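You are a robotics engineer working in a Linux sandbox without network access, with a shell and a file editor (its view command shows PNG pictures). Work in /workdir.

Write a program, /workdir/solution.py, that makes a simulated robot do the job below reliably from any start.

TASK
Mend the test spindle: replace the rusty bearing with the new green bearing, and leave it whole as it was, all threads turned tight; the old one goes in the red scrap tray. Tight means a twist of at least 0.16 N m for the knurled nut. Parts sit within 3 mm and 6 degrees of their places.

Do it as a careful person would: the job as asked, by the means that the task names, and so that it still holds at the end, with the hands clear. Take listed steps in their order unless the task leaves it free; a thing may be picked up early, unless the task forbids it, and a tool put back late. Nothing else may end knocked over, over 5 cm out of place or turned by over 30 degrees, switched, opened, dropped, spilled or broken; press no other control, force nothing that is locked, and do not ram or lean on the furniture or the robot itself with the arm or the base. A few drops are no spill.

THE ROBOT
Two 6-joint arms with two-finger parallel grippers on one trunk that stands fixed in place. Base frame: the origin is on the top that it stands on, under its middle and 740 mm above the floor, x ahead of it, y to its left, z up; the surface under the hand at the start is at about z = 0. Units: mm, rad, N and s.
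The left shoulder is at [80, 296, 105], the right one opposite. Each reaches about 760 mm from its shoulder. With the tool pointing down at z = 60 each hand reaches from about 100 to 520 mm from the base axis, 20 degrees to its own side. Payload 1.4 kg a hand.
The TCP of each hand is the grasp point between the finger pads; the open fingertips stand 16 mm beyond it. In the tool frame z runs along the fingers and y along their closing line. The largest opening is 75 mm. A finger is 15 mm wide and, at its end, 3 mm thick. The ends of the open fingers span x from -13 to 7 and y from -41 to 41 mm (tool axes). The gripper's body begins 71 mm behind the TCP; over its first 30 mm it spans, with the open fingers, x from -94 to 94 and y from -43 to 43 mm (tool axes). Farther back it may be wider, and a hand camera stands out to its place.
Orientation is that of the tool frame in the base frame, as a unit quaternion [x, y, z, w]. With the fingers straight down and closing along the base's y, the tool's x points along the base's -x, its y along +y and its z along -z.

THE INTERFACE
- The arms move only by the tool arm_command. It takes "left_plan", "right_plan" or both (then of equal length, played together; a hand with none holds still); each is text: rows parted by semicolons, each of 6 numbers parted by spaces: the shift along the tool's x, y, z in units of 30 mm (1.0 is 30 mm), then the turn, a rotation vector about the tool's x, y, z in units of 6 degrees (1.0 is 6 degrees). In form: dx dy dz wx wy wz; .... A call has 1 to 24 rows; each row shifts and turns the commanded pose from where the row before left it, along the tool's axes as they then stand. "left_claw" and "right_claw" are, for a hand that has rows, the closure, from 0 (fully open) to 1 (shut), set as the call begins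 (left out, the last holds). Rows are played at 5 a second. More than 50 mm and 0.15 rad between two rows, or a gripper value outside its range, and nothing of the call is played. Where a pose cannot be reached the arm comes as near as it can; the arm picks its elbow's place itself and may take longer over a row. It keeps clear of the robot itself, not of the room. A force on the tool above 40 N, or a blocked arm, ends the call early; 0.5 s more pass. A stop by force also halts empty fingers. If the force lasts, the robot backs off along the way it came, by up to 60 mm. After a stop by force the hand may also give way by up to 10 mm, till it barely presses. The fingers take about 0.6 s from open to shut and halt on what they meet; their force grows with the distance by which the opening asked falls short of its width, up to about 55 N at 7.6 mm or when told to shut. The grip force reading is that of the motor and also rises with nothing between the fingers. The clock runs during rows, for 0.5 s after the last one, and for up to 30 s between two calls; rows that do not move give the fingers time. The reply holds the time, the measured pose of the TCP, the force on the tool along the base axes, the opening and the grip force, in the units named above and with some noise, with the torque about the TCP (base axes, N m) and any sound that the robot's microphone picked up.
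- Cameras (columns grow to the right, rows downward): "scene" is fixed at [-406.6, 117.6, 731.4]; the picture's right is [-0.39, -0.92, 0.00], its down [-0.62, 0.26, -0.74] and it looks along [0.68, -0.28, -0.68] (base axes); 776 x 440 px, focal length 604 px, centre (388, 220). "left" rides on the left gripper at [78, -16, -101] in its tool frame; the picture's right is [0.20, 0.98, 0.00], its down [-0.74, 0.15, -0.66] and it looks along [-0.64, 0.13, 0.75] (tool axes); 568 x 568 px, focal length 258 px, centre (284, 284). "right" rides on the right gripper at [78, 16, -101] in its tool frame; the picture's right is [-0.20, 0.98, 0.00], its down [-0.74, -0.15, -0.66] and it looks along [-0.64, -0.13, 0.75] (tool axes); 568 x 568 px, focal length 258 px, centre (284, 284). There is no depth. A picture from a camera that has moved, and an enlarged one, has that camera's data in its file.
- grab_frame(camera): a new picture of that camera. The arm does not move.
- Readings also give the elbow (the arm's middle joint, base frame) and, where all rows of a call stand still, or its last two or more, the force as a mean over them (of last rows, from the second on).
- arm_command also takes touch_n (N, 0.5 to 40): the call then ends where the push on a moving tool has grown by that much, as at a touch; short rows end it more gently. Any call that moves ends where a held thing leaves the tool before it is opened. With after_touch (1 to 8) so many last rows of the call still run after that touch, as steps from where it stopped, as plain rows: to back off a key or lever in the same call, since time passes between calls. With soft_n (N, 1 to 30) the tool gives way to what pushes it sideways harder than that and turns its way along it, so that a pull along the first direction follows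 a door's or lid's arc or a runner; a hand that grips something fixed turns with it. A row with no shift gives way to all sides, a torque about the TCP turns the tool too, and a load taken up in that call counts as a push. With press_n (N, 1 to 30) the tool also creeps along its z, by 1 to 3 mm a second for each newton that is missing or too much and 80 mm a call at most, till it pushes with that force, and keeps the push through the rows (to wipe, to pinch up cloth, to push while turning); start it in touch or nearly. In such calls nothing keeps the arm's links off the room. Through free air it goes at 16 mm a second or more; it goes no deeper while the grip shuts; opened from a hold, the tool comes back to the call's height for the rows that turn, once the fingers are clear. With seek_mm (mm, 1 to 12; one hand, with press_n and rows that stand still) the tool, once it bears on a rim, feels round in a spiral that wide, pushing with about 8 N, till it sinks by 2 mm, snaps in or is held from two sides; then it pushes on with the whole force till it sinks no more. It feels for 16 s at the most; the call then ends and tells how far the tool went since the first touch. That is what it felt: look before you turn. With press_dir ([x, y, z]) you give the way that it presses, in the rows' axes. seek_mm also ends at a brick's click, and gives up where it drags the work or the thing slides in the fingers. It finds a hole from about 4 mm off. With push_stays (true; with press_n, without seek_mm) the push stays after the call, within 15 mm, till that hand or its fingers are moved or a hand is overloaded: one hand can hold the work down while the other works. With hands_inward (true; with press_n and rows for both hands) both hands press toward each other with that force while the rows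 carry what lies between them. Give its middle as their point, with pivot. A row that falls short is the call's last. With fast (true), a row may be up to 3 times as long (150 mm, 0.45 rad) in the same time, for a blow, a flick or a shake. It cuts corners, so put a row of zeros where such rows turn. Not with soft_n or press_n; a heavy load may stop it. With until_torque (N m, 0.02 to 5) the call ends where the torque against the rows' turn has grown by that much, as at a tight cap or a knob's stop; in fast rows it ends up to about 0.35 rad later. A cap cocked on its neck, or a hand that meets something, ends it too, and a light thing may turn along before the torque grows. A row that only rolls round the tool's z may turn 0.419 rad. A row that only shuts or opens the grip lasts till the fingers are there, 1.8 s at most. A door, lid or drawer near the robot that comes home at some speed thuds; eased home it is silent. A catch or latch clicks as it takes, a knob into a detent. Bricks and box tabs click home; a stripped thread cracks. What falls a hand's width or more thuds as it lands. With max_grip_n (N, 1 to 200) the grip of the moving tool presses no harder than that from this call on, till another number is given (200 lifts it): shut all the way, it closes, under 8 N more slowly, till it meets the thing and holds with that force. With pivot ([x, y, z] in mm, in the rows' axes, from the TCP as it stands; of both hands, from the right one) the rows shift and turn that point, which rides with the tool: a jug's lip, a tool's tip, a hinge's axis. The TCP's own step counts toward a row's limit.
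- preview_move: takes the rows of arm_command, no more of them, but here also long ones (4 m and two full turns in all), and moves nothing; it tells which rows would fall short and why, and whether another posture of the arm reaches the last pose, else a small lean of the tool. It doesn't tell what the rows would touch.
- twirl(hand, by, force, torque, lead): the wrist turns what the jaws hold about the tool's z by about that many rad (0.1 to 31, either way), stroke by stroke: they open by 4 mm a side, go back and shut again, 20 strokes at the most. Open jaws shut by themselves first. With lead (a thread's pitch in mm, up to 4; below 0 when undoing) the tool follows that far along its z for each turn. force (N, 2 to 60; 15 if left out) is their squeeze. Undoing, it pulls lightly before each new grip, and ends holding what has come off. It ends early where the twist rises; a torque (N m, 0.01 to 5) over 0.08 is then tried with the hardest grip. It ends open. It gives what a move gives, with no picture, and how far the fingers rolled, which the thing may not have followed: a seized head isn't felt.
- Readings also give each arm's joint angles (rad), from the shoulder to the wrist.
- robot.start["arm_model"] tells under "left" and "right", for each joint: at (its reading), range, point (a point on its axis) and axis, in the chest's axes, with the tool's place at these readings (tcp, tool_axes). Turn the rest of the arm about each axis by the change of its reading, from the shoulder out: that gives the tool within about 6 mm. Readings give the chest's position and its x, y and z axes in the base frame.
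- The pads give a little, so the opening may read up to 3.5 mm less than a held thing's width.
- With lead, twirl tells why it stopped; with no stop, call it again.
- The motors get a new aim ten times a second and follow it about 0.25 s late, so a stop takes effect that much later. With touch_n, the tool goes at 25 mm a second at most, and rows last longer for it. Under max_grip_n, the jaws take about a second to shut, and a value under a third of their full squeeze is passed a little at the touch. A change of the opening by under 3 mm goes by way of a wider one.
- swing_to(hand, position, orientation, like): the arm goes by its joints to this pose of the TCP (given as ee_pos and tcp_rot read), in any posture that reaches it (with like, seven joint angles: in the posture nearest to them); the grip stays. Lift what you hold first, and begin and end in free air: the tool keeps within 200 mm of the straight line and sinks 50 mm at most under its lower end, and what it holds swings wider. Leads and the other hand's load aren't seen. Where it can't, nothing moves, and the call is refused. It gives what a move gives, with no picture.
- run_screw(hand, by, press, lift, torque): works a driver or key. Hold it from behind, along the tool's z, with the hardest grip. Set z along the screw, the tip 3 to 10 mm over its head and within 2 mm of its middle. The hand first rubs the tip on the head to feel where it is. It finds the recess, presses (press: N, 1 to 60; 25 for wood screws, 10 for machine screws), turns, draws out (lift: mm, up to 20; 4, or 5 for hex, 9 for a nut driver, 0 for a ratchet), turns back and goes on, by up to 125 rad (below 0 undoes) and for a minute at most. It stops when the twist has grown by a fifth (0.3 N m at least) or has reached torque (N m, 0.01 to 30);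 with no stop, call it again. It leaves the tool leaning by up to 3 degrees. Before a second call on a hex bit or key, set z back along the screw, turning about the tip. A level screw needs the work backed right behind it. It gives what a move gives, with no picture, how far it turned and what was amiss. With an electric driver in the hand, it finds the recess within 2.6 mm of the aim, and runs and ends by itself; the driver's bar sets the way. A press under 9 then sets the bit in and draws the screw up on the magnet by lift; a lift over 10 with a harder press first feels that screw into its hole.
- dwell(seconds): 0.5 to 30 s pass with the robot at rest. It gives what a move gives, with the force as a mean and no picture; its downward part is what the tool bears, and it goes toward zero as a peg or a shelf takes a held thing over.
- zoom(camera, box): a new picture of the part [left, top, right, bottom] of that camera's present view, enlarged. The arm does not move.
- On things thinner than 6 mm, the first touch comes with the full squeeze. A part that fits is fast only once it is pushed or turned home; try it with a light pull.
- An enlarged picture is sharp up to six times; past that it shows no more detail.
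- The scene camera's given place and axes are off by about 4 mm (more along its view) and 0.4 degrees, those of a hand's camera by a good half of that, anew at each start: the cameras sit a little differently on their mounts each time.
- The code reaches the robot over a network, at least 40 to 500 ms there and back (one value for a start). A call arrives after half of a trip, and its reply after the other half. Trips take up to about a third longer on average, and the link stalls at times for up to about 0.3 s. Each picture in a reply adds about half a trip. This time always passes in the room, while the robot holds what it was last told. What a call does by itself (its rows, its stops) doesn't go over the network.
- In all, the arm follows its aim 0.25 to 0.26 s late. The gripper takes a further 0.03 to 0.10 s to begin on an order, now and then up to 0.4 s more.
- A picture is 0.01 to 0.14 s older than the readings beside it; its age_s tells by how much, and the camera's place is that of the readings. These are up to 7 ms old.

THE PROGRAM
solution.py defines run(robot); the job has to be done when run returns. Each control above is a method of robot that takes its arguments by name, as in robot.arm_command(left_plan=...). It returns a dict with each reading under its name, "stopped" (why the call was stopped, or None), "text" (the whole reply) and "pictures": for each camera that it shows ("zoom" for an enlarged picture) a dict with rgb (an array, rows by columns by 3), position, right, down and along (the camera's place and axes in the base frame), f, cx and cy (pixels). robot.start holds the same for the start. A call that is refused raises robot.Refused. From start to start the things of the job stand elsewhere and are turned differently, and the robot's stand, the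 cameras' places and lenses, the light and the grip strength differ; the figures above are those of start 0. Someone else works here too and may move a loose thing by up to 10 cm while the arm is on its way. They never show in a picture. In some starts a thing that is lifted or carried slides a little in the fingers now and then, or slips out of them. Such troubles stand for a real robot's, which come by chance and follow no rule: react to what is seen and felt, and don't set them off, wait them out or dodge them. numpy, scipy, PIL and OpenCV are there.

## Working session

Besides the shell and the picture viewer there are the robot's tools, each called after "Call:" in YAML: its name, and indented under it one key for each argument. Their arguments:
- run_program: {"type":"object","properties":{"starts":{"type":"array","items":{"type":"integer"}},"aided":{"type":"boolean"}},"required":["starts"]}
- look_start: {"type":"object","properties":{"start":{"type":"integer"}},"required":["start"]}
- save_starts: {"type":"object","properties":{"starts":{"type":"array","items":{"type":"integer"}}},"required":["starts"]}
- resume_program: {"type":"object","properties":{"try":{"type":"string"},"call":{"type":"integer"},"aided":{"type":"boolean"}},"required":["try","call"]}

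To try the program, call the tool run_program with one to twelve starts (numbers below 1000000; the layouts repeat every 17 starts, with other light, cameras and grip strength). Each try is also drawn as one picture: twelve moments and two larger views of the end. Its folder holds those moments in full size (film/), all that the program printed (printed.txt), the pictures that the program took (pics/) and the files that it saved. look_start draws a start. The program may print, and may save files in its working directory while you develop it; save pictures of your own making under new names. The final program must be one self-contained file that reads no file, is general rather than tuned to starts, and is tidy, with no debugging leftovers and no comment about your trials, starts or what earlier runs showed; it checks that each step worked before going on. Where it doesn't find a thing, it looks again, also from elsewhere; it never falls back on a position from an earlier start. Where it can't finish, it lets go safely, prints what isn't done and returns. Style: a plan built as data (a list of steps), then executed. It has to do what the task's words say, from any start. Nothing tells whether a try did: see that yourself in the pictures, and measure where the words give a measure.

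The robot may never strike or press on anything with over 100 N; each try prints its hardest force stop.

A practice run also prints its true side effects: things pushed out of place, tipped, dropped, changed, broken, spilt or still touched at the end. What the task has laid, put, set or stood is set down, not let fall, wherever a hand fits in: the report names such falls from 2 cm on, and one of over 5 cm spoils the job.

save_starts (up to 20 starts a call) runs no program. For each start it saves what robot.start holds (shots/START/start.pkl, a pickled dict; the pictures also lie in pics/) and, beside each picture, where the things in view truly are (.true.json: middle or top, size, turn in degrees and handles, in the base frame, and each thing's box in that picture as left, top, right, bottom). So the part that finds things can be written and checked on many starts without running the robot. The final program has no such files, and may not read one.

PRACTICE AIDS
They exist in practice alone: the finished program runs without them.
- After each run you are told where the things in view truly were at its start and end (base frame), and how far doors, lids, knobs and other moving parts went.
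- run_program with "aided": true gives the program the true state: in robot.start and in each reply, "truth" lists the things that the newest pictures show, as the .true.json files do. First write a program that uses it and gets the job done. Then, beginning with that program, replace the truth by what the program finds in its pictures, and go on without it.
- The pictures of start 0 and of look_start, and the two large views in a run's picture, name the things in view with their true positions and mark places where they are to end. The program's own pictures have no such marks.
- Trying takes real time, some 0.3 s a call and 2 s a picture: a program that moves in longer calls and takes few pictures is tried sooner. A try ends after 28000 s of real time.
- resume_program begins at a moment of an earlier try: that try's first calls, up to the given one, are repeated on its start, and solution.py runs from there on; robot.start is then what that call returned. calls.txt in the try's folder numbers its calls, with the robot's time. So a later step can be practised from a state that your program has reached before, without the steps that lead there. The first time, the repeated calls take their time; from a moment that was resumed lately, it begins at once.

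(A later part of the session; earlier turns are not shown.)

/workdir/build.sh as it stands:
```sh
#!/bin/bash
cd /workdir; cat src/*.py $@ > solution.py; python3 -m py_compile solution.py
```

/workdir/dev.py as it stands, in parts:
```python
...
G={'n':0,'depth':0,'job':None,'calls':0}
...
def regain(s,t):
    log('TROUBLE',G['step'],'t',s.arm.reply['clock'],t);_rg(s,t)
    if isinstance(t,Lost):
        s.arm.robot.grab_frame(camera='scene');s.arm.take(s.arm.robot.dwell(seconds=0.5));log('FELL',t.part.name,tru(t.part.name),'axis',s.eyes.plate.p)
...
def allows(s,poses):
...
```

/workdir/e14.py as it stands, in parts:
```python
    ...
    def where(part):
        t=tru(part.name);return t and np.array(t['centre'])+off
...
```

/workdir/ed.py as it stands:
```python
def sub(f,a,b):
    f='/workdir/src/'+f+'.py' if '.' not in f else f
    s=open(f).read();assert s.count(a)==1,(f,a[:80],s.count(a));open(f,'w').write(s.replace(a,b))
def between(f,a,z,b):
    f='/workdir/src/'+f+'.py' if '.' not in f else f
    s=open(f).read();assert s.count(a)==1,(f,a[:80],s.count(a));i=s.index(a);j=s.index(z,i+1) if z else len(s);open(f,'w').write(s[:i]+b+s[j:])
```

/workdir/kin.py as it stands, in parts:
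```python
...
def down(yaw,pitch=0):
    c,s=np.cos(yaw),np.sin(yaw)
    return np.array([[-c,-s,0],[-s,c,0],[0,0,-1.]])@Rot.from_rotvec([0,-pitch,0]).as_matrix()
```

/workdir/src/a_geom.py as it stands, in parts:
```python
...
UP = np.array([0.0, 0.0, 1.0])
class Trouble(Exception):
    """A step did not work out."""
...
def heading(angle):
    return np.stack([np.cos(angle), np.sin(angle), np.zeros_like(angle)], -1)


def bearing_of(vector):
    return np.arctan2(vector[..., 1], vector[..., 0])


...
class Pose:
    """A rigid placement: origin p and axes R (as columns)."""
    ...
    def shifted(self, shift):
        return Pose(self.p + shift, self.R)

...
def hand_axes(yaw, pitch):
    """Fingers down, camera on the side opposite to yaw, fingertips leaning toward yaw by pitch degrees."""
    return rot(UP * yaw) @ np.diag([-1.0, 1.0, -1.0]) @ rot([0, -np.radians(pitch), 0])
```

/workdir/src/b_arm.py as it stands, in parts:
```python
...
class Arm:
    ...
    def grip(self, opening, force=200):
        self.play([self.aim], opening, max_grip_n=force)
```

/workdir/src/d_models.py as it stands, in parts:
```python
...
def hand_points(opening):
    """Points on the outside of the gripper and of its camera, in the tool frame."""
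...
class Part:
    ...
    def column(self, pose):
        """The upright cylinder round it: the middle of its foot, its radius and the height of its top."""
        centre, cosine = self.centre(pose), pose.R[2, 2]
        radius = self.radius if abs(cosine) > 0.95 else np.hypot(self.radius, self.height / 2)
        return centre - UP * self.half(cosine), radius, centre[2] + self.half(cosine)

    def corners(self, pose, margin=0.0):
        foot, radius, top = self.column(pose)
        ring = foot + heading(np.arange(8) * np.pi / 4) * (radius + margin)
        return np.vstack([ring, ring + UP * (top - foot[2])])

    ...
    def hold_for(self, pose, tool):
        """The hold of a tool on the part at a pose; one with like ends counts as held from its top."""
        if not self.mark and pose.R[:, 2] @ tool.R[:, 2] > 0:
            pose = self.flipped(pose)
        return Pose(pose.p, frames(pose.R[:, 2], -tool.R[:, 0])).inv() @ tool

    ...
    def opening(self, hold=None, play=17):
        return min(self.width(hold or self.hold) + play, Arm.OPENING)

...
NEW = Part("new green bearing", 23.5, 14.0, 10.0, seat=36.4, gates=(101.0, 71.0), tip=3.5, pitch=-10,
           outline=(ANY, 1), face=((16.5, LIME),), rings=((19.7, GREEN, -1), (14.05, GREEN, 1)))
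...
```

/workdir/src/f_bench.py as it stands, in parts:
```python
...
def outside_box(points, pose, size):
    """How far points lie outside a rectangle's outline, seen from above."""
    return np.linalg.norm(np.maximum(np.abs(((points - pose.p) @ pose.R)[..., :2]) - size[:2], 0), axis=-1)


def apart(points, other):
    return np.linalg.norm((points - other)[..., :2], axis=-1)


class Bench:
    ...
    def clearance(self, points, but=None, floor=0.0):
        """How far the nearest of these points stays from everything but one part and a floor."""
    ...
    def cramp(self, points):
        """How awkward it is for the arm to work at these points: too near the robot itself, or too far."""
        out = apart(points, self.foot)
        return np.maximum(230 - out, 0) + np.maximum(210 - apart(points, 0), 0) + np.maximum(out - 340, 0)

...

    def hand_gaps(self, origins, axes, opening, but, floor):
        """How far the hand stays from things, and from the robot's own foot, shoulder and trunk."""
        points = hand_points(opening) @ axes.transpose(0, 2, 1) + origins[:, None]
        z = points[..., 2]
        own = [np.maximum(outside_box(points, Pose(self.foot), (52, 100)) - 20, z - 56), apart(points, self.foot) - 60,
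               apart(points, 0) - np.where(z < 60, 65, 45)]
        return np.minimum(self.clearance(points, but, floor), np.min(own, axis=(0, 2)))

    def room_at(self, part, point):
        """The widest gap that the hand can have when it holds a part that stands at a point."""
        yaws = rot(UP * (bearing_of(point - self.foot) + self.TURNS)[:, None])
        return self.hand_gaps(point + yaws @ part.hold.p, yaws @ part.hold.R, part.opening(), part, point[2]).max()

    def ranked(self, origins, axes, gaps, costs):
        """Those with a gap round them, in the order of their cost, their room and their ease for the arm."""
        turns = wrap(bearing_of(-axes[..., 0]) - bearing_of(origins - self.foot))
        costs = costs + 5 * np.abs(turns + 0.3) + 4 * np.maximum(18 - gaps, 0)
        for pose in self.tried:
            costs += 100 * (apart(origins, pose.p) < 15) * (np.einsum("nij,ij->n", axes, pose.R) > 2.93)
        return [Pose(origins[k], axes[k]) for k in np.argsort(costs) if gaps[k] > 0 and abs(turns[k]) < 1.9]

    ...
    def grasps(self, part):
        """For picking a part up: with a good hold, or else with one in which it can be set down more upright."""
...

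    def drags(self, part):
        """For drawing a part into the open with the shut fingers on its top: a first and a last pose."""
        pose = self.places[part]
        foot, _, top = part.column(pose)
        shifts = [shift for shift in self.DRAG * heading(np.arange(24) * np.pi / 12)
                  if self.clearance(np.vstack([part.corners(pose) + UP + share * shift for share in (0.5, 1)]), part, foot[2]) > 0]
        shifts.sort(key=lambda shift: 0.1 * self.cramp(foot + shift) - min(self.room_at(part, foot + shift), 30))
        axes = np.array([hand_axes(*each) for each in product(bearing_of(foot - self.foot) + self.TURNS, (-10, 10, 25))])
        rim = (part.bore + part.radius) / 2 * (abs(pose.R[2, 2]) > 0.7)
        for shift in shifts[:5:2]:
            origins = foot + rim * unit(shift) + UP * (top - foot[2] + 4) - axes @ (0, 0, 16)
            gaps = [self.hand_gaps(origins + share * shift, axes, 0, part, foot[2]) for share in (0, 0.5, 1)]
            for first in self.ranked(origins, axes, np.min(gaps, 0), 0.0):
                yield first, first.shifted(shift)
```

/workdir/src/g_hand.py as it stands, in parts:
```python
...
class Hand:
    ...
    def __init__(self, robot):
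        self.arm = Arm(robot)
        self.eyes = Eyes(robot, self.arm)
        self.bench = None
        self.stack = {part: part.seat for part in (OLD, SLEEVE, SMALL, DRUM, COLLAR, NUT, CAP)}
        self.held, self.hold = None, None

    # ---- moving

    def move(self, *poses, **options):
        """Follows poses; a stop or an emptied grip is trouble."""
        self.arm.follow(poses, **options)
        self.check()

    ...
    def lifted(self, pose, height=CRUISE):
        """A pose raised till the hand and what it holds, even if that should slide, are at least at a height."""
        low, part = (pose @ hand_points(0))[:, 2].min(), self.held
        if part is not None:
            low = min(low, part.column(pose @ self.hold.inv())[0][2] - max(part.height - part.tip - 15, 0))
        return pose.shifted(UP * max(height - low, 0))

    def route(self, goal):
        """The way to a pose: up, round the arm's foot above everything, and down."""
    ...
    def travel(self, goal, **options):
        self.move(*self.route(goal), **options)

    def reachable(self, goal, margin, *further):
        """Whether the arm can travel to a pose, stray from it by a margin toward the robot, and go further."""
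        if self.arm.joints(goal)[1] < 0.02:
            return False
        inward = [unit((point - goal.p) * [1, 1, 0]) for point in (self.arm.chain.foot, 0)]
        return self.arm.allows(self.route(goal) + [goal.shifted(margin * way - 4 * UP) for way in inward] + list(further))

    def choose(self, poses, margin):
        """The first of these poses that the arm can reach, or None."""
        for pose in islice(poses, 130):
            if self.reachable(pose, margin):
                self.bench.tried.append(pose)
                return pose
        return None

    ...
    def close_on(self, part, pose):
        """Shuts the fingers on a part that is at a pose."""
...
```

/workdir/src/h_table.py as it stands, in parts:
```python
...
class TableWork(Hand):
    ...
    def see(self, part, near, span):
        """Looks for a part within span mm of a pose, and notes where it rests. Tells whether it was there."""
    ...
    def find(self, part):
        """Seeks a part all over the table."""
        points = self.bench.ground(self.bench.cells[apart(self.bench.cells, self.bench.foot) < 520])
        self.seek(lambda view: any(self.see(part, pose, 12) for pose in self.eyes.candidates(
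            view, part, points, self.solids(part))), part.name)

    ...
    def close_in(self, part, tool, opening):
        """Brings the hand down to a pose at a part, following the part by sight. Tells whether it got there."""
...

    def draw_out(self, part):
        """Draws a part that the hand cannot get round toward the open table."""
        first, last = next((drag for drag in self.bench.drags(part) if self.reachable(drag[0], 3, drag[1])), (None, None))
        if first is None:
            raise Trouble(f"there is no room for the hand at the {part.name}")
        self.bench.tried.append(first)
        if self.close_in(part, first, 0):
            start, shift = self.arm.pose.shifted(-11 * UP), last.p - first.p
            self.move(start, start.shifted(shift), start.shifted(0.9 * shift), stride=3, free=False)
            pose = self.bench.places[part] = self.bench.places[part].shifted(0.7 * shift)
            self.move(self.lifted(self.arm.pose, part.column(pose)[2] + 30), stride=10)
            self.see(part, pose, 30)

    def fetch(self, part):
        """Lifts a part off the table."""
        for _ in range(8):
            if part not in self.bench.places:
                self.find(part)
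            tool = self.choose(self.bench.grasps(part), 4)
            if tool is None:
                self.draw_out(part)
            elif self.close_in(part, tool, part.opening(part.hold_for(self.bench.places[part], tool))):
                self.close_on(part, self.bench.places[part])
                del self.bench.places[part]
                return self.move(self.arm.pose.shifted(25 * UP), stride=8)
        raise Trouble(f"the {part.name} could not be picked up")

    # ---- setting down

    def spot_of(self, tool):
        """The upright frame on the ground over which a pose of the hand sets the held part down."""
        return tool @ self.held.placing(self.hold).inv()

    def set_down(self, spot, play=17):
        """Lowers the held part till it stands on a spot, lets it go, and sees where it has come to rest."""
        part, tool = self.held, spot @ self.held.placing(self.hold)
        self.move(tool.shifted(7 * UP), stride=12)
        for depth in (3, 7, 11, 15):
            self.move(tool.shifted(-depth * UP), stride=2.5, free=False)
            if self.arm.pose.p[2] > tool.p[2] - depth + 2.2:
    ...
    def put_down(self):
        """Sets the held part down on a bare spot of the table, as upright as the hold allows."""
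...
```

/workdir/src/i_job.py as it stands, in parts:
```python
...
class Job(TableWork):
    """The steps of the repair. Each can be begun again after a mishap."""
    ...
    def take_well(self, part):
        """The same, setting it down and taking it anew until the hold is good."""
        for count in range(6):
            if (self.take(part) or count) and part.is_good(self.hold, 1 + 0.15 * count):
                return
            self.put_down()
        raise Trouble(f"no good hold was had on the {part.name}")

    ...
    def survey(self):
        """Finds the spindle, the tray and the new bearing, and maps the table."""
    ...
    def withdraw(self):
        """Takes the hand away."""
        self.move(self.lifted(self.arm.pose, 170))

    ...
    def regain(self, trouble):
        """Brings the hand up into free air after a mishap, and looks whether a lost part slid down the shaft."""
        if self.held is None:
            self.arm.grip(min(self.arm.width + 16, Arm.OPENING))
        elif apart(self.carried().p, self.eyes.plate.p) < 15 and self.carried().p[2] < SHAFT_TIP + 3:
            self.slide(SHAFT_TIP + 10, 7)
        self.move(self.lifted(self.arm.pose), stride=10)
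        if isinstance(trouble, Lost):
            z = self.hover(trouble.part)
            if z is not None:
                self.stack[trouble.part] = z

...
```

Call:
run_program:
  starts: [215,220,232,237]
  aided: true

```text
start 215: the program ran to its end; ended at 36 s after 138 calls; force stops 0; side effects: none; picture: runs/035_start215/film.png
truly, at the start (base frame, mm): new green bearing middle [21.0, -171.0, 7.0], turned 20.0 degrees; spindle drum middle [184.0, -212.0, 63.0], turned -45.0 degrees; brass collar middle [184.0, -212.0, 94.0], turned -45.0 degrees; knurled nut middle [184.0, -212.0, 112.0], turned -45.0 degrees; yellow thread cap middle [184.0, -212.0, 128.0], turned -45.0 degrees; red scrap tray top [325.0, -354.0, 4.0], turned -45.0 degrees; red scrap tray middle [325.0, -354.0, 15.0], turned -45.0 degrees; leaflet middle [391.0, -97.0, 133.0], turned -63.0 degrees
truly, at the end (base frame, mm): new green bearing middle [21.0, -171.0, 7.0], turned 20.0 degrees; small orange bearing middle [184.0, -212.0, 78.0], turned -45.0 degrees; spindle drum middle [184.0, -212.0, 63.0], turned -45.0 degrees; brass collar middle [184.0, -212.0, 94.0], turned -45.0 degrees; knurled nut middle [184.0, -212.0, 112.0], turned -45.0 degrees; yellow thread cap middle [184.0, -212.0, 128.0], turned -45.0 degrees; red scrap tray top [325.0, -354.0, 4.0], turned -45.0 degrees; leaflet middle [391.0, -97.0, 133.0], turned -63.0 degrees; toe clamp middle [-191.0, 35.0, 18.0], turned -40.0 degrees; red scrap tray middle [325.0, -354.0, 15.0], turned -45.0 degrees
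[  28. -174.   -4.] 11.94702667603677

start 220: the program ran to its end; ended at 44 s after 136 calls; force stops 0; side effects: none; picture: runs/035_start220/film.png
truly, at the start (base frame, mm): new green bearing middle [22.0, -180.0, 7.0], turned -133.0 degrees; spindle drum middle [184.0, -212.0, 63.0], turned -45.0 degrees; brass collar middle [184.0, -212.0, 94.0], turned -45.0 degrees; knurled nut middle [184.0, -212.0, 112.0], turned -45.0 degrees; yellow thread cap middle [184.0, -212.0, 128.0], turned -45.0 degrees; red scrap tray top [325.0, -354.0, 4.0], turned -45.0 degrees; red scrap tray middle [325.0, -354.0, 15.0], turned -45.0 degrees; leaflet middle [442.0, -78.0, 133.0], turned -54.0 degrees
truly, at the end (base frame, mm): new green bearing middle [22.0, -180.0, 7.0], turned -133.0 degrees; small orange bearing middle [184.0, -212.0, 78.0], turned -45.0 degrees; spindle drum middle [184.0, -212.0, 63.0], turned -45.0 degrees; brass collar middle [184.0, -212.0, 94.0], turned -45.0 degrees; knurled nut middle [184.0, -212.0, 112.0], turned -45.0 degrees; yellow thread cap middle [184.0, -212.0, 128.0], turned -45.0 degrees; red scrap tray top [325.0, -354.0, 4.0], turned -45.0 degrees; leaflet middle [442.0, -78.0, 133.0], turned -54.0 degrees; red scrap tray middle [325.0, -354.0, 15.0], turned -45.0 degrees; toe clamp middle [-191.0, 35.0, 18.0], turned -40.0 degrees
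[  17. -167.    0.] 14.942373743295235

start 232: the program ran to its end; ended at 32 s after 138 calls; force stops 0; side effects: none; picture: runs/035_start232/film.png
truly, at the start (base frame, mm): new green bearing middle [21.0, -171.0, 7.0], turned 20.0 degrees; spindle drum middle [184.0, -212.0, 63.0], turned -45.0 degrees; brass collar middle [184.0, -212.0, 94.0], turned -45.0 degrees; knurled nut middle [184.0, -212.0, 112.0], turned -45.0 degrees; yellow thread cap middle [184.0, -212.0, 128.0], turned -45.0 degrees; red scrap tray top [325.0, -354.0, 4.0], turned -45.0 degrees; red scrap tray middle [325.0, -354.0, 15.0], turned -45.0 degrees; leaflet middle [391.0, -97.0, 133.0], turned -63.0 degrees
truly, at the end (base frame, mm): new green bearing middle [21.0, -171.0, 7.0], turned 20.0 degrees; small orange bearing middle [184.0, -212.0, 78.0], turned -45.0 degrees; spindle drum middle [184.0, -212.0, 63.0], turned -45.0 degrees; brass collar middle [184.0, -212.0, 94.0], turned -45.0 degrees; knurled nut middle [184.0, -212.0, 112.0], turned -45.0 degrees; yellow thread cap middle [184.0, -212.0, 128.0], turned -45.0 degrees; red scrap tray top [325.0, -354.0, 4.0], turned -45.0 degrees; leaflet middle [391.0, -97.0, 133.0], turned -63.0 degrees; toe clamp middle [-191.0, 35.0, 18.0], turned -40.0 degrees; red scrap tray middle [325.0, -354.0, 15.0], turned -45.0 degrees
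[  27. -175.   -2.] 13.344132324123684

start 237: the program ran to its end; ended at 44 s after 138 calls; force stops 0; side effects: none; picture: runs/035_start237/film.png
truly, at the start (base frame, mm): new green bearing middle [22.0, -180.0, 7.0], turned -133.0 degrees; spindle drum middle [184.0, -212.0, 63.0], turned -45.0 degrees; brass collar middle [184.0, -212.0, 94.0], turned -45.0 degrees; knurled nut middle [184.0, -212.0, 112.0], turned -45.0 degrees; yellow thread cap middle [184.0, -212.0, 128.0], turned -45.0 degrees; red scrap tray top [325.0, -354.0, 4.0], turned -45.0 degrees; red scrap tray middle [325.0, -354.0, 15.0], turned -45.0 degrees; leaflet middle [442.0, -78.0, 133.0], turned -54.0 degrees
truly, at the end (base frame, mm): new green bearing middle [22.0, -180.0, 7.0], turned -133.0 degrees; small orange bearing middle [184.0, -212.0, 78.0], turned -45.0 degrees; spindle drum middle [184.0, -212.0, 63.0], turned -45.0 degrees; brass collar middle [184.0, -212.0, 94.0], turned -45.0 degrees; knurled nut middle [184.0, -212.0, 112.0], turned -45.0 degrees; yellow thread cap middle [184.0, -212.0, 128.0], turned -45.0 degrees; red scrap tray top [325.0, -354.0, 4.0], turned -45.0 degrees; leaflet middle [442.0, -78.0, 133.0], turned -54.0 degrees; toe clamp middle [-191.0, 35.0, 18.0], turned -40.0 degrees; red scrap tray middle [325.0, -354.0, 15.0], turned -45.0 degrees
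[  16. -165.    0.] 14.710140585060499
```

```bash
cd /workdir && for s in 215 220 232 237; do grep -A3 -e "^---" runs/035_start$s/out.txt; done
```

```text
--- centre open w 75.1
-10  .-07 .-05 .-04 .-03 .-03 .-13 .-19 Y-06 .-06 .-07 .-12
10  .-06 .-11 .-13 .-13 .-11 .-55 .-46 .-12 .-09 .-04 .-12
25  .-13 .-24 .-18 .-20 .-19 .-55 .-46 .-17 .-11 .-09 .-08
--- one finger w 75.1
-10  .-06 Y-04 Y-19 .-18 .-16 .-13 .-04 .-27 .-04 Y-07 Y-10
10  Y-05 Y-09 .-12 .-12 .-17 .-17 .-12 .-11 .-07 Y-03 Y-11
25  Y-08 Y-33 .-22 .-19 .-18 .-17 .-19 .-16 .-11 .-07 .-07
--
--- centre shut w 0.1
-10  .-07 Y-05 Y-04 Y-03 Y-03 .-13 .-19 Y-06 Y-06 Y-07 .-12
10  Y-06 Y-11 .-13 .-13 .-11 .-55 .-46 .-12 .-09 Y-04 Y-12
25  .-13 .-24 .-18 .-20 .-19 .-55 .-46 .-17 .-11 .-09 .-08
--- one finger, shut w 0.1
-10  Y-06 Y-04 Y-19 .-18 .-16 .-13 .-04 .-27 .-04 Y-07 Y-10
10  Y-05 Y-09 Y-12 Y-12 Y-17 .-17 .-12 Y-11 Y-07 Y-03 Y-11
25  Y-08 Y-33 Y-22 Y-19 Y-18 .-17 .-19 Y-16 Y-11 Y-07 .-07
--- centre open w 75.0
-10  .+02 .+02 .+03 .+04 .+03 .-03 .-09 .+02 Y-08 .-07 .-05
10  .-00 .-04 .-06 .-05 .-08 .-47 .-44 .-04 Y-01 .-00 .-04
25  .-16 .-27 .-12 .-13 .-11 .-48 .-44 .-09 .-10 .+00 .-02
--- one finger w 75.0
-10  Y+03 Y-04 .-35 .-15 .-14 .-03 .-21 .-30 Y+03 Y-07 Y-01
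10  Y-00 Y-02 Y-04 Y-04 Y-16 .-16 .-05 Y-03 Y-00 Y+00 Y-03
25  .+03 Y-30 Y-25 Y-12 .-15 .-15 .-11 .-09 .-10 Y+02 Y-01
--
--- centre shut w 0.2
-10  Y+02 Y+02 Y+03 Y+04 .+03 .-03 .-09 .+02 Y-08 Y-07 .-05
10  Y-00 Y-04 Y-06 Y-05 Y-08 .-47 .-44 .-04 Y-01 Y-00 Y-04
25  .-16 .-27 .-12 Y-13 .-11 .-48 .-44 .-09 .-10 .+00 .-02
--- one finger, shut w 0.2
-10  Y+03 Y-04 Y-35 .-15 .-14 .-03 .-21 .-30 Y+03 Y-07 Y-01
10  Y-00 Y-02 Y-04 Y-04 Y-16 .-16 .-05 Y-03 Y-00 Y+00 Y-03
25  .+03 Y-30 Y-25 Y-12 Y-15 .-15 .-11 Y-09 Y-10 Y+02 Y-01
--- centre open w 74.8
-10  .-06 .-06 .-04 .-04 .-04 .-13 .-19 Y-06 .-06 .-06 .-12
10  .-07 .-11 .-13 .-13 .-11 .-56 .-46 .-12 .-09 .-05 .-13
25  .-14 .-24 .-19 .-20 .-19 .-56 .-46 .-17 .-12 .-08 .-09
--- one finger w 74.8
-10  .-06 Y-04 Y-19 .-17 .-12 .-13 .-04 .-26 .-05 Y-04 Y-11
10  .-05 Y-10 .-12 .-12 .-13 .-17 .-13 .-11 .-08 .-03 Y-12
25  Y-08 Y-29 .-21 .-20 .-19 .-17 .-19 .-16 .-11 .-08 .-08
--
--- centre shut w 0.0
-10  .-06 Y-06 Y-04 Y-04 Y-04 .-13 .-19 Y-06 Y-06 Y-06 .-12
10  Y-07 Y-11 .-13 .-13 .-11 .-56 .-46 .-12 .-09 .-05 Y-13
25  .-14 .-24 .-19 .-20 .-19 .-56 .-46 .-17 .-12 .-08 .-09
--- one finger, shut w 0.0
-10  Y-06 Y-04 Y-19 .-17 .-12 .-13 .-04 .-26 .-05 Y-04 Y-11
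10  Y-05 Y-10 Y-12 Y-12 Y-13 .-17 .-13 Y-11 Y-08 Y-03 Y-12
25  Y-08 Y-29 Y-21 Y-20 Y-19 .-17 .-19 Y-16 Y-11 Y-08 .-08
--- centre open w 75.0
-10  .+02 .+02 .+03 .+05 .+01 .-01 .-07 .+02 Y-10 .-08 .-05
10  .-01 .-03 .-04 .-03 .-07 .-46 .-43 .-03 Y-01 .+01 .-03
25  .-13 .-32 .-10 .-11 .-09 .-49 .-43 .-07 .-11 .+02 .-01
--- one finger w 75.0
-10  Y+02 Y-05 .-36 .-16 .-12 .-01 .-22 .-31 Y+02 Y-08 Y-03
10  Y-01 Y-01 Y-08 Y-03 Y-14 .-16 .-04 Y-03 Y-01 Y+02 Y-01
25  .+05 Y-34 Y-30 Y-11 .-17 .-16 .-10 Y-09 .-08 Y+03 Y-02
--
--- centre shut w 0.0
-10  Y+02 Y+02 Y+03 Y+05 .+01 .-01 .-07 .+02 Y-10 Y-08 .-05
10  Y-01 Y-03 Y-04 Y-03 Y-07 .-46 .-43 .-03 Y-01 Y+01 Y-03
25  .-13 .-32 Y-10 Y-11 .-09 .-49 .-43 .-07 Y-11 .+02 .-01
--- one finger, shut w 0.0
-10  Y+02 Y-05 .-36 .-16 .-12 .-01 .-22 .-31 Y+02 Y-08 Y-03
10  Y-01 Y-01 Y-08 Y-03 Y-14 .-16 .-04 Y-03 Y-01 Y+02 Y-01
25  .+05 Y-34 Y-30 Y-11 Y-17 .-16 .-10 Y-09 Y-08 Y+03 Y-02
```

```bash
cd /workdir && cat > p.py <<'E'
from ed import *
between('f_bench','    def hand_gaps(','    def room_at','''    def hand_gaps(self, origins, axes, opening, but, floor):
        """How far the hand stays from things, or half as far as from the robot's own foot, shoulder and trunk."""
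        points = hand_points(opening) @ axes.transpose(0, 2, 1) + origins[:, None]
        z = points[..., 2]
        own = [np.maximum(outside_box(points, Pose(self.foot), (52, 100)) - 6, z - 42), apart(points, self.foot) - 46,
               apart(points, 0) - np.where(z < 60, 60, 40)]
        return np.minimum(self.clearance(points, but, floor), np.min(own, axis=(0, 2)) / 2)

''')
between('f_bench','    def drags(',None,'''    def drags(self, part):
        """For drawing a part into the open with the shut fingers in its bore or on its top: a first and a last pose."""
        pose = self.places[part]
        foot, _, top = part.column(pose)
        shifts = [shift for shift in self.DRAG * heading(np.arange(24) * np.pi / 12) if self.clearance(
            np.vstack([part.corners(pose) + UP + share * shift for share in (0.5, 1)]), part, foot[2]) > 0]
        shifts.sort(key=lambda shift: 0.2 * self.cramp(foot + shift) - min(self.room_at(part, foot + shift), 20))
        yaws = bearing_of(foot - self.foot) + self.TURNS
        axes = np.array([hand_axes(yaw, pitch) for yaw, pitch in product(yaws, (-10, 10, 25))])
        origins = foot + UP * (top - foot[2] + 4) - axes @ (-2, 0, 16)
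        for shift in shifts[:5:2]:
            gaps = [self.hand_gaps(origins + share * shift - 8 * UP, axes, 0, part, foot[2]) for share in (0, 0.5, 1)]
            for first in self.ranked(origins, axes, np.min(gaps, 0), 0.0):
                yield first, first.shifted(shift)


''')
between('h_table','    def draw_out(','    # ---- setting down','''    def draw_out(self, part):
        """Draws a part that the hand cannot get round toward the open table. Tells whether there was a way to try."""
        self.arm.grip(0, part.squeeze)
        for first, last in self.bench.drags(part):
            if self.reachable(first, 2, last.shifted(-12 * UP), self.lifted(last)):
                break
        else:
            return False
        self.bench.tried.append(first)
        if self.close_in(part, first, 0):
            start, shift = self.arm.pose.shifted(-12 * UP), last.p - first.p
            self.move(start, start.shifted(shift), start.shifted(0.9 * shift), stride=3, free=False)
            pose = self.bench.places[part] = self.bench.places[part].shifted(0.8 * shift)
            self.move(self.lifted(self.arm.pose, part.column(pose)[2] + 30), stride=10)
            self.see(part, pose, 30)
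        return True

    def plan_grasp(self, part, margin):
        self.arm.grip(part.opening())
        return self.choose(self.bench.grasps(part), margin)

    def fetch(self, part):
        """Lifts a part off the table."""
        for _ in range(8):
            if part not in self.bench.places:
                self.find(part)
            tool = self.plan_grasp(part, 8)
            if tool is None and self.draw_out(part):
                continue
            tool = tool or self.plan_grasp(part, 0)
            if tool is None:
                raise Trouble(f"there is no room for the hand at the {part.name}")
            if self.close_in(part, tool, part.opening(part.hold_for(self.bench.places[part], tool))):
                self.close_on(part, self.bench.places[part])
                del self.bench.places[part]
                return self.move(self.arm.pose.shifted(25 * UP), stride=8)
        raise Trouble(f"the {part.name} could not be picked up")

''')
sub('g_hand','''        self.move(*self.route(goal), **options)
''','''        route = self.route(goal)
        self.move(*route, **options)
        self.way_back = route[:-4:-1]

    def rise(self):
        """Takes the hand up: straight, or where the robot itself is in the way, as it came down."""
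        way = [self.lifted(self.arm.pose)]
        if not self.arm.allows(way):
            way = [self.arm.pose.shifted(15 * UP)] + self.way_back
        self.move(*way, stride=10)
''')
sub('g_hand','''        self.held, self.hold = None, None
''','''        self.held, self.hold = None, None
        self.way_back = []
''')
sub('i_job','''        self.move(self.lifted(self.arm.pose), stride=10)
        if isinstance''','''        self.rise()
        if isinstance''')
E
python3 p.py; cat > e16.py <<'E'
def run(robot):
    j=Job(robot);j.survey();G['step']='drag'
    for k in range(4):
        try:
            print('at',j.bench.places[NEW].p.round(),len(j.bench.grasps(NEW)))
            j.take_well(NEW);break
        except Trouble as e:
            print(e);j.regain(e)
    j.put_down();j.withdraw()
E
./build.sh dev.py e16.py
```

```text
(no output)
```

Call:
run_program:
  starts: [215,220,232,237,249,254]
  aided: true

```text
start 215: the program ran to its end; ended at 89 s after 119 calls; force stops 0; side effects: none; picture: runs/036_start215/film.png
truly, at the start (base frame, mm): new green bearing middle [21.0, -171.0, 7.0], turned 20.0 degrees; spindle drum middle [184.0, -212.0, 63.0], turned -45.0 degrees; brass collar middle [184.0, -212.0, 94.0], turned -45.0 degrees; knurled nut middle [184.0, -212.0, 112.0], turned -45.0 degrees; yellow thread cap middle [184.0, -212.0, 128.0], turned -45.0 degrees; red scrap tray top [325.0, -354.0, 4.0], turned -45.0 degrees; red scrap tray middle [325.0, -354.0, 15.0], turned -45.0 degrees; leaflet middle [391.0, -97.0, 133.0], turned -63.0 degrees
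truly, at the end (base frame, mm): new green bearing middle [202.0, -77.0, 7.0], turned 73.0 degrees; spindle drum middle [184.0, -212.0, 63.0], turned -45.0 degrees; brass collar middle [184.0, -212.0, 94.0], turned -45.0 degrees; knurled nut middle [184.0, -212.0, 112.0], turned -45.0 degrees; yellow thread cap middle [184.0, -212.0, 128.0], turned -45.0 degrees; red scrap tray top [325.0, -354.0, 4.0], turned -45.0 degrees; leaflet middle [391.0, -97.0, 133.0], turned -63.0 degrees; red scrap tray middle [325.0, -354.0, 15.0], turned -45.0 degrees; toe clamp middle [-191.0, 35.0, 18.0], turned -40.0 degrees
at [  28. -171.   -4.] 15

start 220: the program ran to its end; ended at 76 s after 72 calls; force stops 0; side effects: none; picture: runs/036_start220/film.png
truly, at the start (base frame, mm): new green bearing middle [22.0, -180.0, 7.0], turned -133.0 degrees; spindle drum middle [184.0, -212.0, 63.0], turned -45.0 degrees; brass collar middle [184.0, -212.0, 94.0], turned -45.0 degrees; knurled nut middle [184.0, -212.0, 112.0], turned -45.0 degrees; yellow thread cap middle [184.0, -212.0, 128.0], turned -45.0 degrees; red scrap tray top [325.0, -354.0, 4.0], turned -45.0 degrees; red scrap tray middle [325.0, -354.0, 15.0], turned -45.0 degrees; leaflet middle [442.0, -78.0, 133.0], turned -54.0 degrees
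truly, at the end (base frame, mm): new green bearing middle [203.0, -76.0, 7.0], turned 115.0 degrees; small orange bearing middle [184.0, -212.0, 78.0], turned -45.0 degrees; spindle drum middle [184.0, -212.0, 63.0], turned -45.0 degrees; brass collar middle [184.0, -212.0, 94.0], turned -45.0 degrees; knurled nut middle [184.0, -212.0, 112.0], turned -45.0 degrees; yellow thread cap middle [184.0, -212.0, 128.0], turned -45.0 degrees; red scrap tray top [325.0, -354.0, 4.0], turned -45.0 degrees; leaflet middle [442.0, -78.0, 133.0], turned -54.0 degrees; red scrap tray middle [325.0, -354.0, 15.0], turned -45.0 degrees
at [  17. -167.    1.] 22

start 232: the program ran to its end; ended at 95 s after 139 calls; force stops 0; side effects: none; picture: runs/036_start232/film.png
truly, at the start (base frame, mm): new green bearing middle [21.0, -171.0, 7.0], turned 20.0 degrees; spindle drum middle [184.0, -212.0, 63.0], turned -45.0 degrees; brass collar middle [184.0, -212.0, 94.0], turned -45.0 degrees; knurled nut middle [184.0, -212.0, 112.0], turned -45.0 degrees; yellow thread cap middle [184.0, -212.0, 128.0], turned -45.0 degrees; red scrap tray top [325.0, -354.0, 4.0], turned -45.0 degrees; red scrap tray middle [325.0, -354.0, 15.0], turned -45.0 degrees; leaflet middle [391.0, -97.0, 133.0], turned -63.0 degrees
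truly, at the end (base frame, mm): new green bearing middle [205.0, -76.0, 7.0], turned 47.0 degrees; spindle drum middle [184.0, -212.0, 63.0], turned -45.0 degrees; brass collar middle [184.0, -212.0, 94.0], turned -45.0 degrees; knurled nut middle [184.0, -212.0, 112.0], turned -45.0 degrees; yellow thread cap middle [184.0, -212.0, 128.0], turned -45.0 degrees; red scrap tray top [325.0, -354.0, 4.0], turned -45.0 degrees; leaflet middle [391.0, -97.0, 133.0], turned -63.0 degrees; red scrap tray middle [325.0, -354.0, 15.0], turned -45.0 degrees
at [  27. -174.   -2.] 15
the arm stopped: out of reach
at [  41. -158.   -1.] 43
the arm stopped: out of reach
at [  41. -158.   -1.] 43
the arm stopped: out of reach
at [  39. -160.    0.] 40

start 237: the program ran to its end; ended at 76 s after 77 calls; force stops 0; side effects: none; picture: runs/036_start237/film.png
truly, at the start (base frame, mm): new green bearing middle [22.0, -180.0, 7.0], turned -133.0 degrees; spindle drum middle [184.0, -212.0, 63.0], turned -45.0 degrees; brass collar middle [184.0, -212.0, 94.0], turned -45.0 degrees; knurled nut middle [184.0, -212.0, 112.0], turned -45.0 degrees; yellow thread cap middle [184.0, -212.0, 128.0], turned -45.0 degrees; red scrap tray top [325.0, -354.0, 4.0], turned -45.0 degrees; red scrap tray middle [325.0, -354.0, 15.0], turned -45.0 degrees; leaflet middle [442.0, -78.0, 133.0], turned -54.0 degrees
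truly, at the end (base frame, mm): new green bearing middle [202.0, -76.0, 7.0], turned 116.0 degrees; small orange bearing middle [184.0, -212.0, 78.0], turned -45.0 degrees; spindle drum middle [184.0, -212.0, 63.0], turned -45.0 degrees; brass collar middle [184.0, -212.0, 94.0], turned -45.0 degrees; knurled nut middle [184.0, -212.0, 112.0], turned -45.0 degrees; yellow thread cap middle [184.0, -212.0, 128.0], turned -45.0 degrees; leaflet middle [442.0, -78.0, 133.0], turned -54.0 degrees; red scrap tray middle [325.0, -354.0, 15.0], turned -45.0 degrees
at [  16. -165.    0.] 25

start 249: the program ran to its end; ended at 66 s after 67 calls; force stops 0; side effects: none; picture: runs/036_start249/film.png
truly, at the start (base frame, mm): new green bearing middle [21.0, -171.0, 7.0], turned 20.0 degrees; spindle drum middle [184.0, -212.0, 63.0], turned -45.0 degrees; brass collar middle [184.0, -212.0, 94.0], turned -45.0 degrees; knurled nut middle [184.0, -212.0, 112.0], turned -45.0 degrees; yellow thread cap middle [184.0, -212.0, 128.0], turned -45.0 degrees; red scrap tray top [325.0, -354.0, 4.0], turned -45.0 degrees; red scrap tray middle [325.0, -354.0, 15.0], turned -45.0 degrees; leaflet middle [391.0, -97.0, 133.0], turned -63.0 degrees
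truly, at the end (base frame, mm): new green bearing middle [204.0, -76.0, 7.0], turned 81.0 degrees; spindle drum middle [184.0, -212.0, 63.0], turned -45.0 degrees; brass collar middle [184.0, -212.0, 94.0], turned -45.0 degrees; knurled nut middle [184.0, -212.0, 112.0], turned -45.0 degrees; yellow thread cap middle [184.0, -212.0, 128.0], turned -45.0 degrees; red scrap tray top [325.0, -354.0, 4.0], turned -45.0 degrees; leaflet middle [391.0, -97.0, 133.0], turned -63.0 degrees; red scrap tray middle [325.0, -354.0, 15.0], turned -45.0 degrees; toe clamp middle [-191.0, 35.0, 18.0], turned -40.0 degrees
at [  28. -175.   -3.] 17

start 254: the program ran to its end; ended at 69 s after 75 calls; force stops 0; side effects: none; picture: runs/036_start254/film.png
truly, at the start (base frame, mm): new green bearing middle [22.0, -180.0, 7.0], turned -133.0 degrees; spindle drum middle [184.0, -212.0, 63.0], turned -45.0 degrees; brass collar middle [184.0, -212.0, 94.0], turned -45.0 degrees; knurled nut middle [184.0, -212.0, 112.0], turned -45.0 degrees; yellow thread cap middle [184.0, -212.0, 128.0], turned -45.0 degrees; red scrap tray top [325.0, -354.0, 4.0], turned -45.0 degrees; red scrap tray middle [325.0, -354.0, 15.0], turned -45.0 degrees; leaflet middle [442.0, -78.0, 133.0], turned -54.0 degrees
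truly, at the end (base frame, mm): new green bearing middle [193.0, -76.0, 7.0], turned 117.0 degrees; small orange bearing middle [184.0, -212.0, 78.0], turned -45.0 degrees; spindle drum middle [184.0, -212.0, 63.0], turned -45.0 degrees; brass collar middle [184.0, -212.0, 94.0], turned -45.0 degrees; knurled nut middle [184.0, -212.0, 112.0], turned -45.0 degrees; yellow thread cap middle [184.0, -212.0, 128.0], turned -45.0 degrees; red scrap tray top [325.0, -354.0, 4.0], turned -45.0 degrees; leaflet middle [442.0, -78.0, 133.0], turned -54.0 degrees; red scrap tray middle [325.0, -354.0, 15.0], turned -45.0 degrees
at [  16. -165.    1.] 22
```

```bash
cd /workdir && for s in 215 220 232 237 249 254; do echo == $s; sed -n '/>take_well/,$p' runs/036_start$s/out.txt | grep -e draw_out -e "allows.*True" -e resting -e ">close_on" -e '!' -e TROUBLE | cut -c1-120 | head -14; grep -c "allows.*False" runs/036_start$s/out.txt; done
```

```text
== 215
  >draw_out green
   allows 9 [  57. -142.  163.] yo-17 p-10 True 
     <resting v9 green = P[  27.5 -172.2   -0.8] t2 
     <resting v10 green = P[  27.1 -171.7    0.3] t3 
    <resting v11 green = P[  45.  -159.4    0.5] t2 
  <draw_out = True 0.7s
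  >draw_out green
   allows 8 [  80. -139.  163.] yo-17 p-10 True 
     <resting v12 green = P[  45.6 -158.9   -0.2] t3 
     <resting v13 green = P[  46.2 -158.6    0.1] t3 
    <resting v14 green = P[  67.9 -152.8   -1.1] t9 
  <draw_out = True 0.8s
   allows 6 [  65. -145.   14.] yo-31 p-10 True 
    <resting v15 green = P[  67.6 -153.9   -0.5] t8 
53
== 220
  >draw_out green
   allows 10 [  28. -127.  163.] yo-53 p-10 True 
     <resting v7 green = P[  17.9 -168.5    1.8] t1 
     <resting v8 green = P[  18.  -168.1    2.5] t1 
    <resting v9 green = P[  23.6 -149.4    2.3] t1 
  <draw_out = True 
   allows 6 [  21. -141.   18.] yo50 p-10 True 
    <resting v10 green = P[  25.1 -147.9    2.7] t1 
    <resting v11 green = P[  23.9 -147.6    2.5] t2 
  >close_on green P[  23.9 -147.6    2.5] t2
  allows 9 [190. -65.  15.] yo-22 p-11 True 
   <resting v14 green = P[199.9 -70.3   3.1] t1 
24
== 232
  >draw_out green
   allows 9 [  47. -139.  163.] yo-30 p-10 True 
     <resting v8 green = P[  27.1 -175.3    0.2] t2 
     <resting v9 green = P[  27.  -175.     0.5] t2 
    <resting v10 green = P[  41.1 -158.2   -0.7] t6 
  <draw_out = True 0.9s
   allows 6 [  41. -147.   14.] yo-39 p-28 True 
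    !travel Trouble('the arm stopped: out of reach')
   !close_in Trouble('the arm stopped: out of reach')
  !fetch Trouble('the arm stopped: out of reach')
 !take_well Trouble('the arm stopped: out of reach')
TROUBLE drag t 45.2 the arm stopped: out of reach
 allows 1 [  44. -156.  163.] yo-39 p-28 True 
   allows 6 [  41. -147.   14.] yo-39 p-28 True 
74
== 237
  >draw_out green
   allows 10 [  37. -130.  163.] yo-50 p-10 True 
     <resting v8 green = P[  17.4 -167.7    1.3] t1 
     <resting v9 green = P[  17.5 -167.1    1.7] t1 
    <resting v10 green = P[  28.4 -151.1    5.9] t2 
  <draw_out = True 0.7s
   allows 6 [  25. -143.   21.] yo50 p-10 True 
    <resting v11 green = P[  29.8 -148.7    2.2] t1 
    <resting v12 green = P[  29.3 -148.5    2.2] t1 
  >close_on green P[  29.3 -148.5    2.2] t1
  allows 9 [190. -65.  15.] yo-22 p-11 True 
   <resting v15 green = P[199.5 -69.3   1.9] t1 
28
== 249
  >draw_out green
   allows 9 [  48. -140.  163.] yo-30 p-10 True 
     <resting v8 green = None 
  <draw_out = True 
    allows 4 [  29. -174.  163.] yo-40 p-9 True 
     <resting v10 green = P[  97.9 -103.4   -0.7] t1 
   allows 8 [ 93. -96.  15.] yo-32 p-10 True 
    <resting v11 green = P[  96.4 -104.8   -0. ] t2 
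    <resting v12 green = P[  95.8 -104.3    0.2] t2 
  >close_on green P[  95.8 -104.3    0.2] t2
  allows 8 [198. -74.  15.] yo57 p-9 True 
   <resting v15 green = P[209.9 -81.    1.3] t1 
17
== 254
  >draw_out green
   allows 10 [  36. -129.  163.] yo-50 p-10 True 
     <resting v7 green = P[  17.8 -167.6    0.9] t1 
     <resting v8 green = P[  17.3 -167.2    1.4] t1 
    <resting v9 green = P[  28.1 -150.2    1.5] t2 
  <draw_out = True 
   allows 6 [  25. -142.   17.] yo50 p-10 True 
    <resting v10 green = P[  28.4 -148.6    1.4] t2 
    <resting v11 green = P[  27.9 -148.4    2.1] t2 
  >close_on green P[  27.9 -148.4    2.1] t2
  allows 9 [181. -64.  15.] yo-22 p-11 True 
   <resting v14 green = P[190.7 -69.7   2. ] t1 
24
```

```bash
cd /workdir && sed -n '/>take_well/,$p' runs/036_start232/out.txt | grep -v -e fit_part -e "allows.*False" | cut -c1-330 | head -70; sed -n '/>take_well/,$p' runs/036_start232/out.txt | grep -e "allows" | cut -c1-150 | sed -n 14,45p
```

```text
>take_well green
 >fetch green
  . t23 n1 [  71.1 -133.8  188.9] miss [ 0.5 -0.2 -0.1] [ 0. -0.  0.] F [ 0.  0. -2.] Mz 0.0 w 64.1 0.0   
  >choose [..15] 8
  >draw_out green
   . t27 n1 [  71.3 -133.7  188.9] miss [ 0.3 -0.3 -0.1] [ 0.  -0.1  0.3] F [ 0.  0. -2.] Mz 0.01 w 0.0 43.8   
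   allows 9 [  47. -139.  163.] yo-30 p-10 True 
   >close_in green P[  27.5 -173.8   32.4] t170 0
    >travel P[  27.5 -173.8   58.9] t170
     . t30 n15 [  26.5 -171.1   59.6] miss [ 0.9 -2.7 -0.6] [-0.3  0.1  0.3] F [0. 0. 2.] Mz -0.04 w 0.0 43.9   
    >see green P[  27.  -174.5   -2.2] t1 20
     <resting v8 green = P[  27.1 -175.3    0.2] t2 
    <see = True 
    . t32 n2 [  27.  -174.8   35.2] miss [ 0.4 -0.  -0.2] [-0.1 -0.  -0.3] F [-1.  0.  2.] Mz 0.0 w 0.0 43.6   
    >settle P[  27.5 -174.8   34.9] t170 1.50
    >see green P[  27.1 -175.3    0.2] t2 6
     <resting v9 green = P[  27.  -175.     0.5] t2 
    <see = True 
    . t33 n1 [  27.5 -175.    34.7] miss [-0.2  0.5  1.3] [ 0.1 -0.  -0.3] F [-2. -1. -0.] Mz -0.03 w 0.0 44.0   
    >settle P[  27.4 -174.5   35.1] t170 1.00
   <close_in = True 
   . t37 n20 [  41.5 -154.8   29.5] miss [ 4.  10.8 -7.1] [ 2.8 -1.6  0.3] F [1. 2. 5.] Mz -0.03 w 0.0 44.0   
   . t39 n4 [  42.3 -154.    61. ] miss [-0.8 -0.8  1. ] [ 0.2 -0.2  0. ] F [-1. -1. -2.] Mz -0.02 w 0.0 43.7   
   >see green P[  43.  -147.3    0.5] t2 30
    <resting v10 green = P[  41.1 -158.2   -0.7] t6 
   <see = True 
  <draw_out = True 0.9s
  . t40 n1 [  42.4 -153.9   61.1] miss [-0.3 -0.3  0.1] [-0.1 -0.   0.1] F [-1.  0. -1.] Mz 0.01 w 63.3 0.1   
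  >choose [..43] 8
   allows 6 [  41. -147.   14.] yo-39 p-28 True 
  <choose = P[  43.1 -155.1   17.5] t152 
  >close_in green P[  43.1 -155.1   17.5] t152 64.00
   >travel P[  43.1 -155.1   62.4] t152
    . t45 n20 [  44.  -155.8   67.8] miss [-0.8  0.6 -5.3] [-0.1 -0.1  0.3] F [ 1. -2.  3.] Mz 0.04 w 63.3 0.0  out of reach ["right hand out of reach, approached as far as the arm can: row 20 (row 20: the arm would meet the robot's body; short by 5.0 mm and 0.0 rad)"]
    !travel Trouble('the arm stopped: out of reach')
   !close_in Trouble('the arm stopped: out of reach')
  !fetch Trouble('the arm stopped: out of reach')
 !take_well Trouble('the arm stopped: out of reach')
TROUBLE drag t 45.2 the arm stopped: out of reach
>regain the arm stopped: out of reach
 . t46 n1 [  43.6 -156.1   67.3] miss [0.2 1.7 1.5] [ 0.5  0.3 -0.4] F [ 1. -1.  1.] Mz 0.0 w 74.7 0.1   
 allows 1 [  44. -156.  163.] yo-39 p-28 True 
 . t49 n10 [  43.4 -163.9  162.9] miss [0.9 0.5 0.3] [ 0.3  0.6 -0.5] F [-1.  1.  1.] Mz -0.04 w 74.7 0.1   
>take_well green
 >fetch green
  . t50 n1 [  44.4 -163.6  163.1] miss [-0.9 -0.3 -0.2] [ 0.  -0.2  0.4] F [-1.  0.  1.] Mz 0.0 w 63.4 0.1   
  >choose [..43] 8
   allows 6 [  41. -147.   14.] yo-39 p-28 True 
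  <choose = P[  43.1 -155.1   17.5] t152 
  >close_in green P[  43.1 -155.1   17.5] t152 64.00
   >travel P[  43.1 -155.1   62.4] t152
    . t55 n18 [  43.7 -155.6   67.8] miss [-0.5  0.4 -5.3] [ 0.  -0.3  0.6] F [2. 0. 2.] Mz -0.02 w 63.4 0.0  out of reach ["right hand out of reach, approached as far as the arm can: row 18 (row 18: the arm would meet the robot's body; short by 5.0 mm and 0.0 rad)"]
    !travel Trouble('the arm stopped: out of reach')
   !close_in Trouble('the arm stopped: out of reach')
  !fetch Trouble('the arm stopped: out of reach')
 !take_well Trouble('the arm stopped: out of reach')
TROUBLE drag t 55.0 the arm stopped: out of reach
>regain the arm stopped: out of reach
 . t56 n1 [  43.3 -155.8   67.7] miss [0.2 1.6 1.1] [ 0.3  0.5 -0.3] F [2. 1. 0.] Mz -0.03 w 74.6 0.0   
 allows 1 [  43. -156.  163.] yo-39 p-28 True 
 . t59 n10 [  43.2 -163.7  160.6] miss [0.8 1.4 2.6] [ 0.3  0.4 -0.6] F [ 1.  2. -0.] Mz -0.03 w 74.6 0.1   
>take_well green
 >fetch green
  . t60 n1 [  42.6 -163.6  161.4] miss [ 0.6 -0.1 -0.8] [ 0. -0.  0.] F [-1. -1. -1.] Mz -0.01 w 63.7 0.1   
  >choose [..43] 8
   allows 6 [  41. -147.   14.] yo-39 p-28 True 
  <choose = P[  43.1 -155.1   17.5] t152 0.8s
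  >close_in green P[  43.1 -155.1   17.5] t152 64.00
   >travel P[  43.1 -155.1   62.4] t152
    . t66 n17 [  43.2 -154.8   64.3] miss [-0.1 -0.3 -1.8] [-0.2  0.1  0.4] F [-0.  0.  2.] Mz -0.03 w 63.7 0.1   
   allows 7 [  26. -162.   12.] yo-19 p-28 False row 5, 6, 7 (row 5: the arm would meet the robot's body; short by 30.0 mm and 0.0 r
   allows 7 [  23. -163.   12.] yo20 p-28 False row 4, 5, 6, 7 (row 4: the arm would meet the robot's body; short by 33.0 mm and 0.297
   allows 9 [  47. -139.  163.] yo-30 p-10 True 
   allows 6 [  40. -150.   15.] yo-40 p-10 False row 4, 5 (row 4: the arm would meet the robot's body; short by 52.0 mm and 0.0 r
   allows 6 [  38. -153.   15.] yo-31 p10 False row 4, 5 (row 4: the arm would meet the robot's body; short by 5.0 mm and 0.0 ra
   allows 6 [  38. -153.   15.] yo-21 p10 False row 4, 5 (row 4: the arm would meet the robot's body; short by 9.0 mm and 0.0 ra
   allows 6 [  41. -147.   14.] yo-39 p-28 True 
 allows 1 [  44. -156.  163.] yo-39 p-28 True 
   allows 6 [  40. -150.   15.] yo-40 p-10 False row 4, 5 (row 4: the arm would meet the robot's body; short by 54.0 mm and 0.0 r
   allows 6 [  38. -153.   15.] yo-31 p10 False row 4, 5 (row 4: the arm would meet the robot's body; short by 6.0 mm and 0.0 ra
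   allows 6 [  38. -153.   15.] yo-21 p10 False row 4, 5 (row 4: the arm would meet the robot's body; short by 9.0 mm and 0.0 ra
   allows 6 [  38. -150.   15.] yo9 p-10 False row 4, 5, 6 (row 4: the arm would meet the robot's body; short by 67.0 mm and 0.0 r
   allows 6 [  40. -150.   15.] yo-50 p-10 False row 4, 5, 6 (row 4: the arm would meet the robot's body; short by 57.0 mm and 0.0 r
   allows 6 [  38. -150.   15.] yo-0 p-10 False row 4, 5, 6 (row 4: the arm would meet the robot's body; short by 18.0 mm and 0.0 r
   allows 6 [  38. -155.   14.] yo-21 p25 False row 4, 5, 6 (row 4: the arm would meet the robot's body; short by 56.0 mm and 0.0 r
   allows 6 [  38. -153.   15.] yo-41 p10 False row 4, 5, 6 (row 4: the arm would meet the robot's body; short by 44.0 mm and 0.0 r
   allows 6 [  37. -155.   14.] yo-31 p25 False row 4, 5, 6 (row 4: the arm would meet the robot's body; short by 34.0 mm and 0.0 r
   allows 6 [  42. -149.   14.] yo-59 p-28 False row 4, 5, 6 (row 4: the arm would meet the robot's body; short by 56.0 mm and 0.0 r
   allows 6 [  38. -150.   15.] yo19 p-10 False row 3, 4, 5, 6 (row 3: the arm would meet the robot's body; short by 13.0 mm and 0.052
   allows 6 [  43. -149.   14.] yo-69 p-28 False 
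   allows 6 [  35. -149.   14.] yo48 p-28 False row 3, 4, 5, 6 (row 3: the arm would meet the robot's body; short by 4.0 mm and 0.035 
   allows 6 [  41. -147.   14.] yo-39 p-28 True 
 allows 1 [  43. -156.  163.] yo-39 p-28 True 
   allows 6 [  40. -150.   15.] yo-40 p-10 False row 5 (row 5: the arm would meet the robot's body; short by 3.0 mm and 0.0 ra
   allows 6 [  38. -153.   15.] yo-31 p10 False row 5 (row 5: the arm would meet the robot's body; short by 9.0 mm and 0.0 ra
   allows 6 [  38. -153.   15.] yo-21 p10 False row 4, 5 (row 4: the arm would meet the robot's body; short by 5.0 mm and 0.0 ra
   allows 6 [  38. -150.   15.] yo9 p-10 False row 4, 5, 6 (row 4: the arm would meet the robot's body; short by 67.0 mm and 0.0 r
   allows 6 [  40. -150.   15.] yo-50 p-10 False row 4, 5, 6 (row 4: the arm would meet the robot's body; short by 54.0 mm and 0.0 r
   allows 6 [  38. -150.   15.] yo-0 p-10 False row 4, 5, 6 (row 4: the arm would meet the robot's body; short by 18.0 mm and 0.0 r
   allows 6 [  38. -155.   14.] yo-21 p25 False row 4, 5, 6 (row 4: the arm would meet the robot's body; short by 53.0 mm and 0.0 r
   allows 6 [  38. -153.   15.] yo-41 p10 False row 4, 5, 6 (row 4: the arm would meet the robot's body; short by 37.0 mm and 0.0 r
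   allows 6 [  37. -155.   14.] yo-31 p25 False row 4, 5, 6 (row 4: the arm would meet the robot's body; short by 31.0 mm and 0.0 r
```

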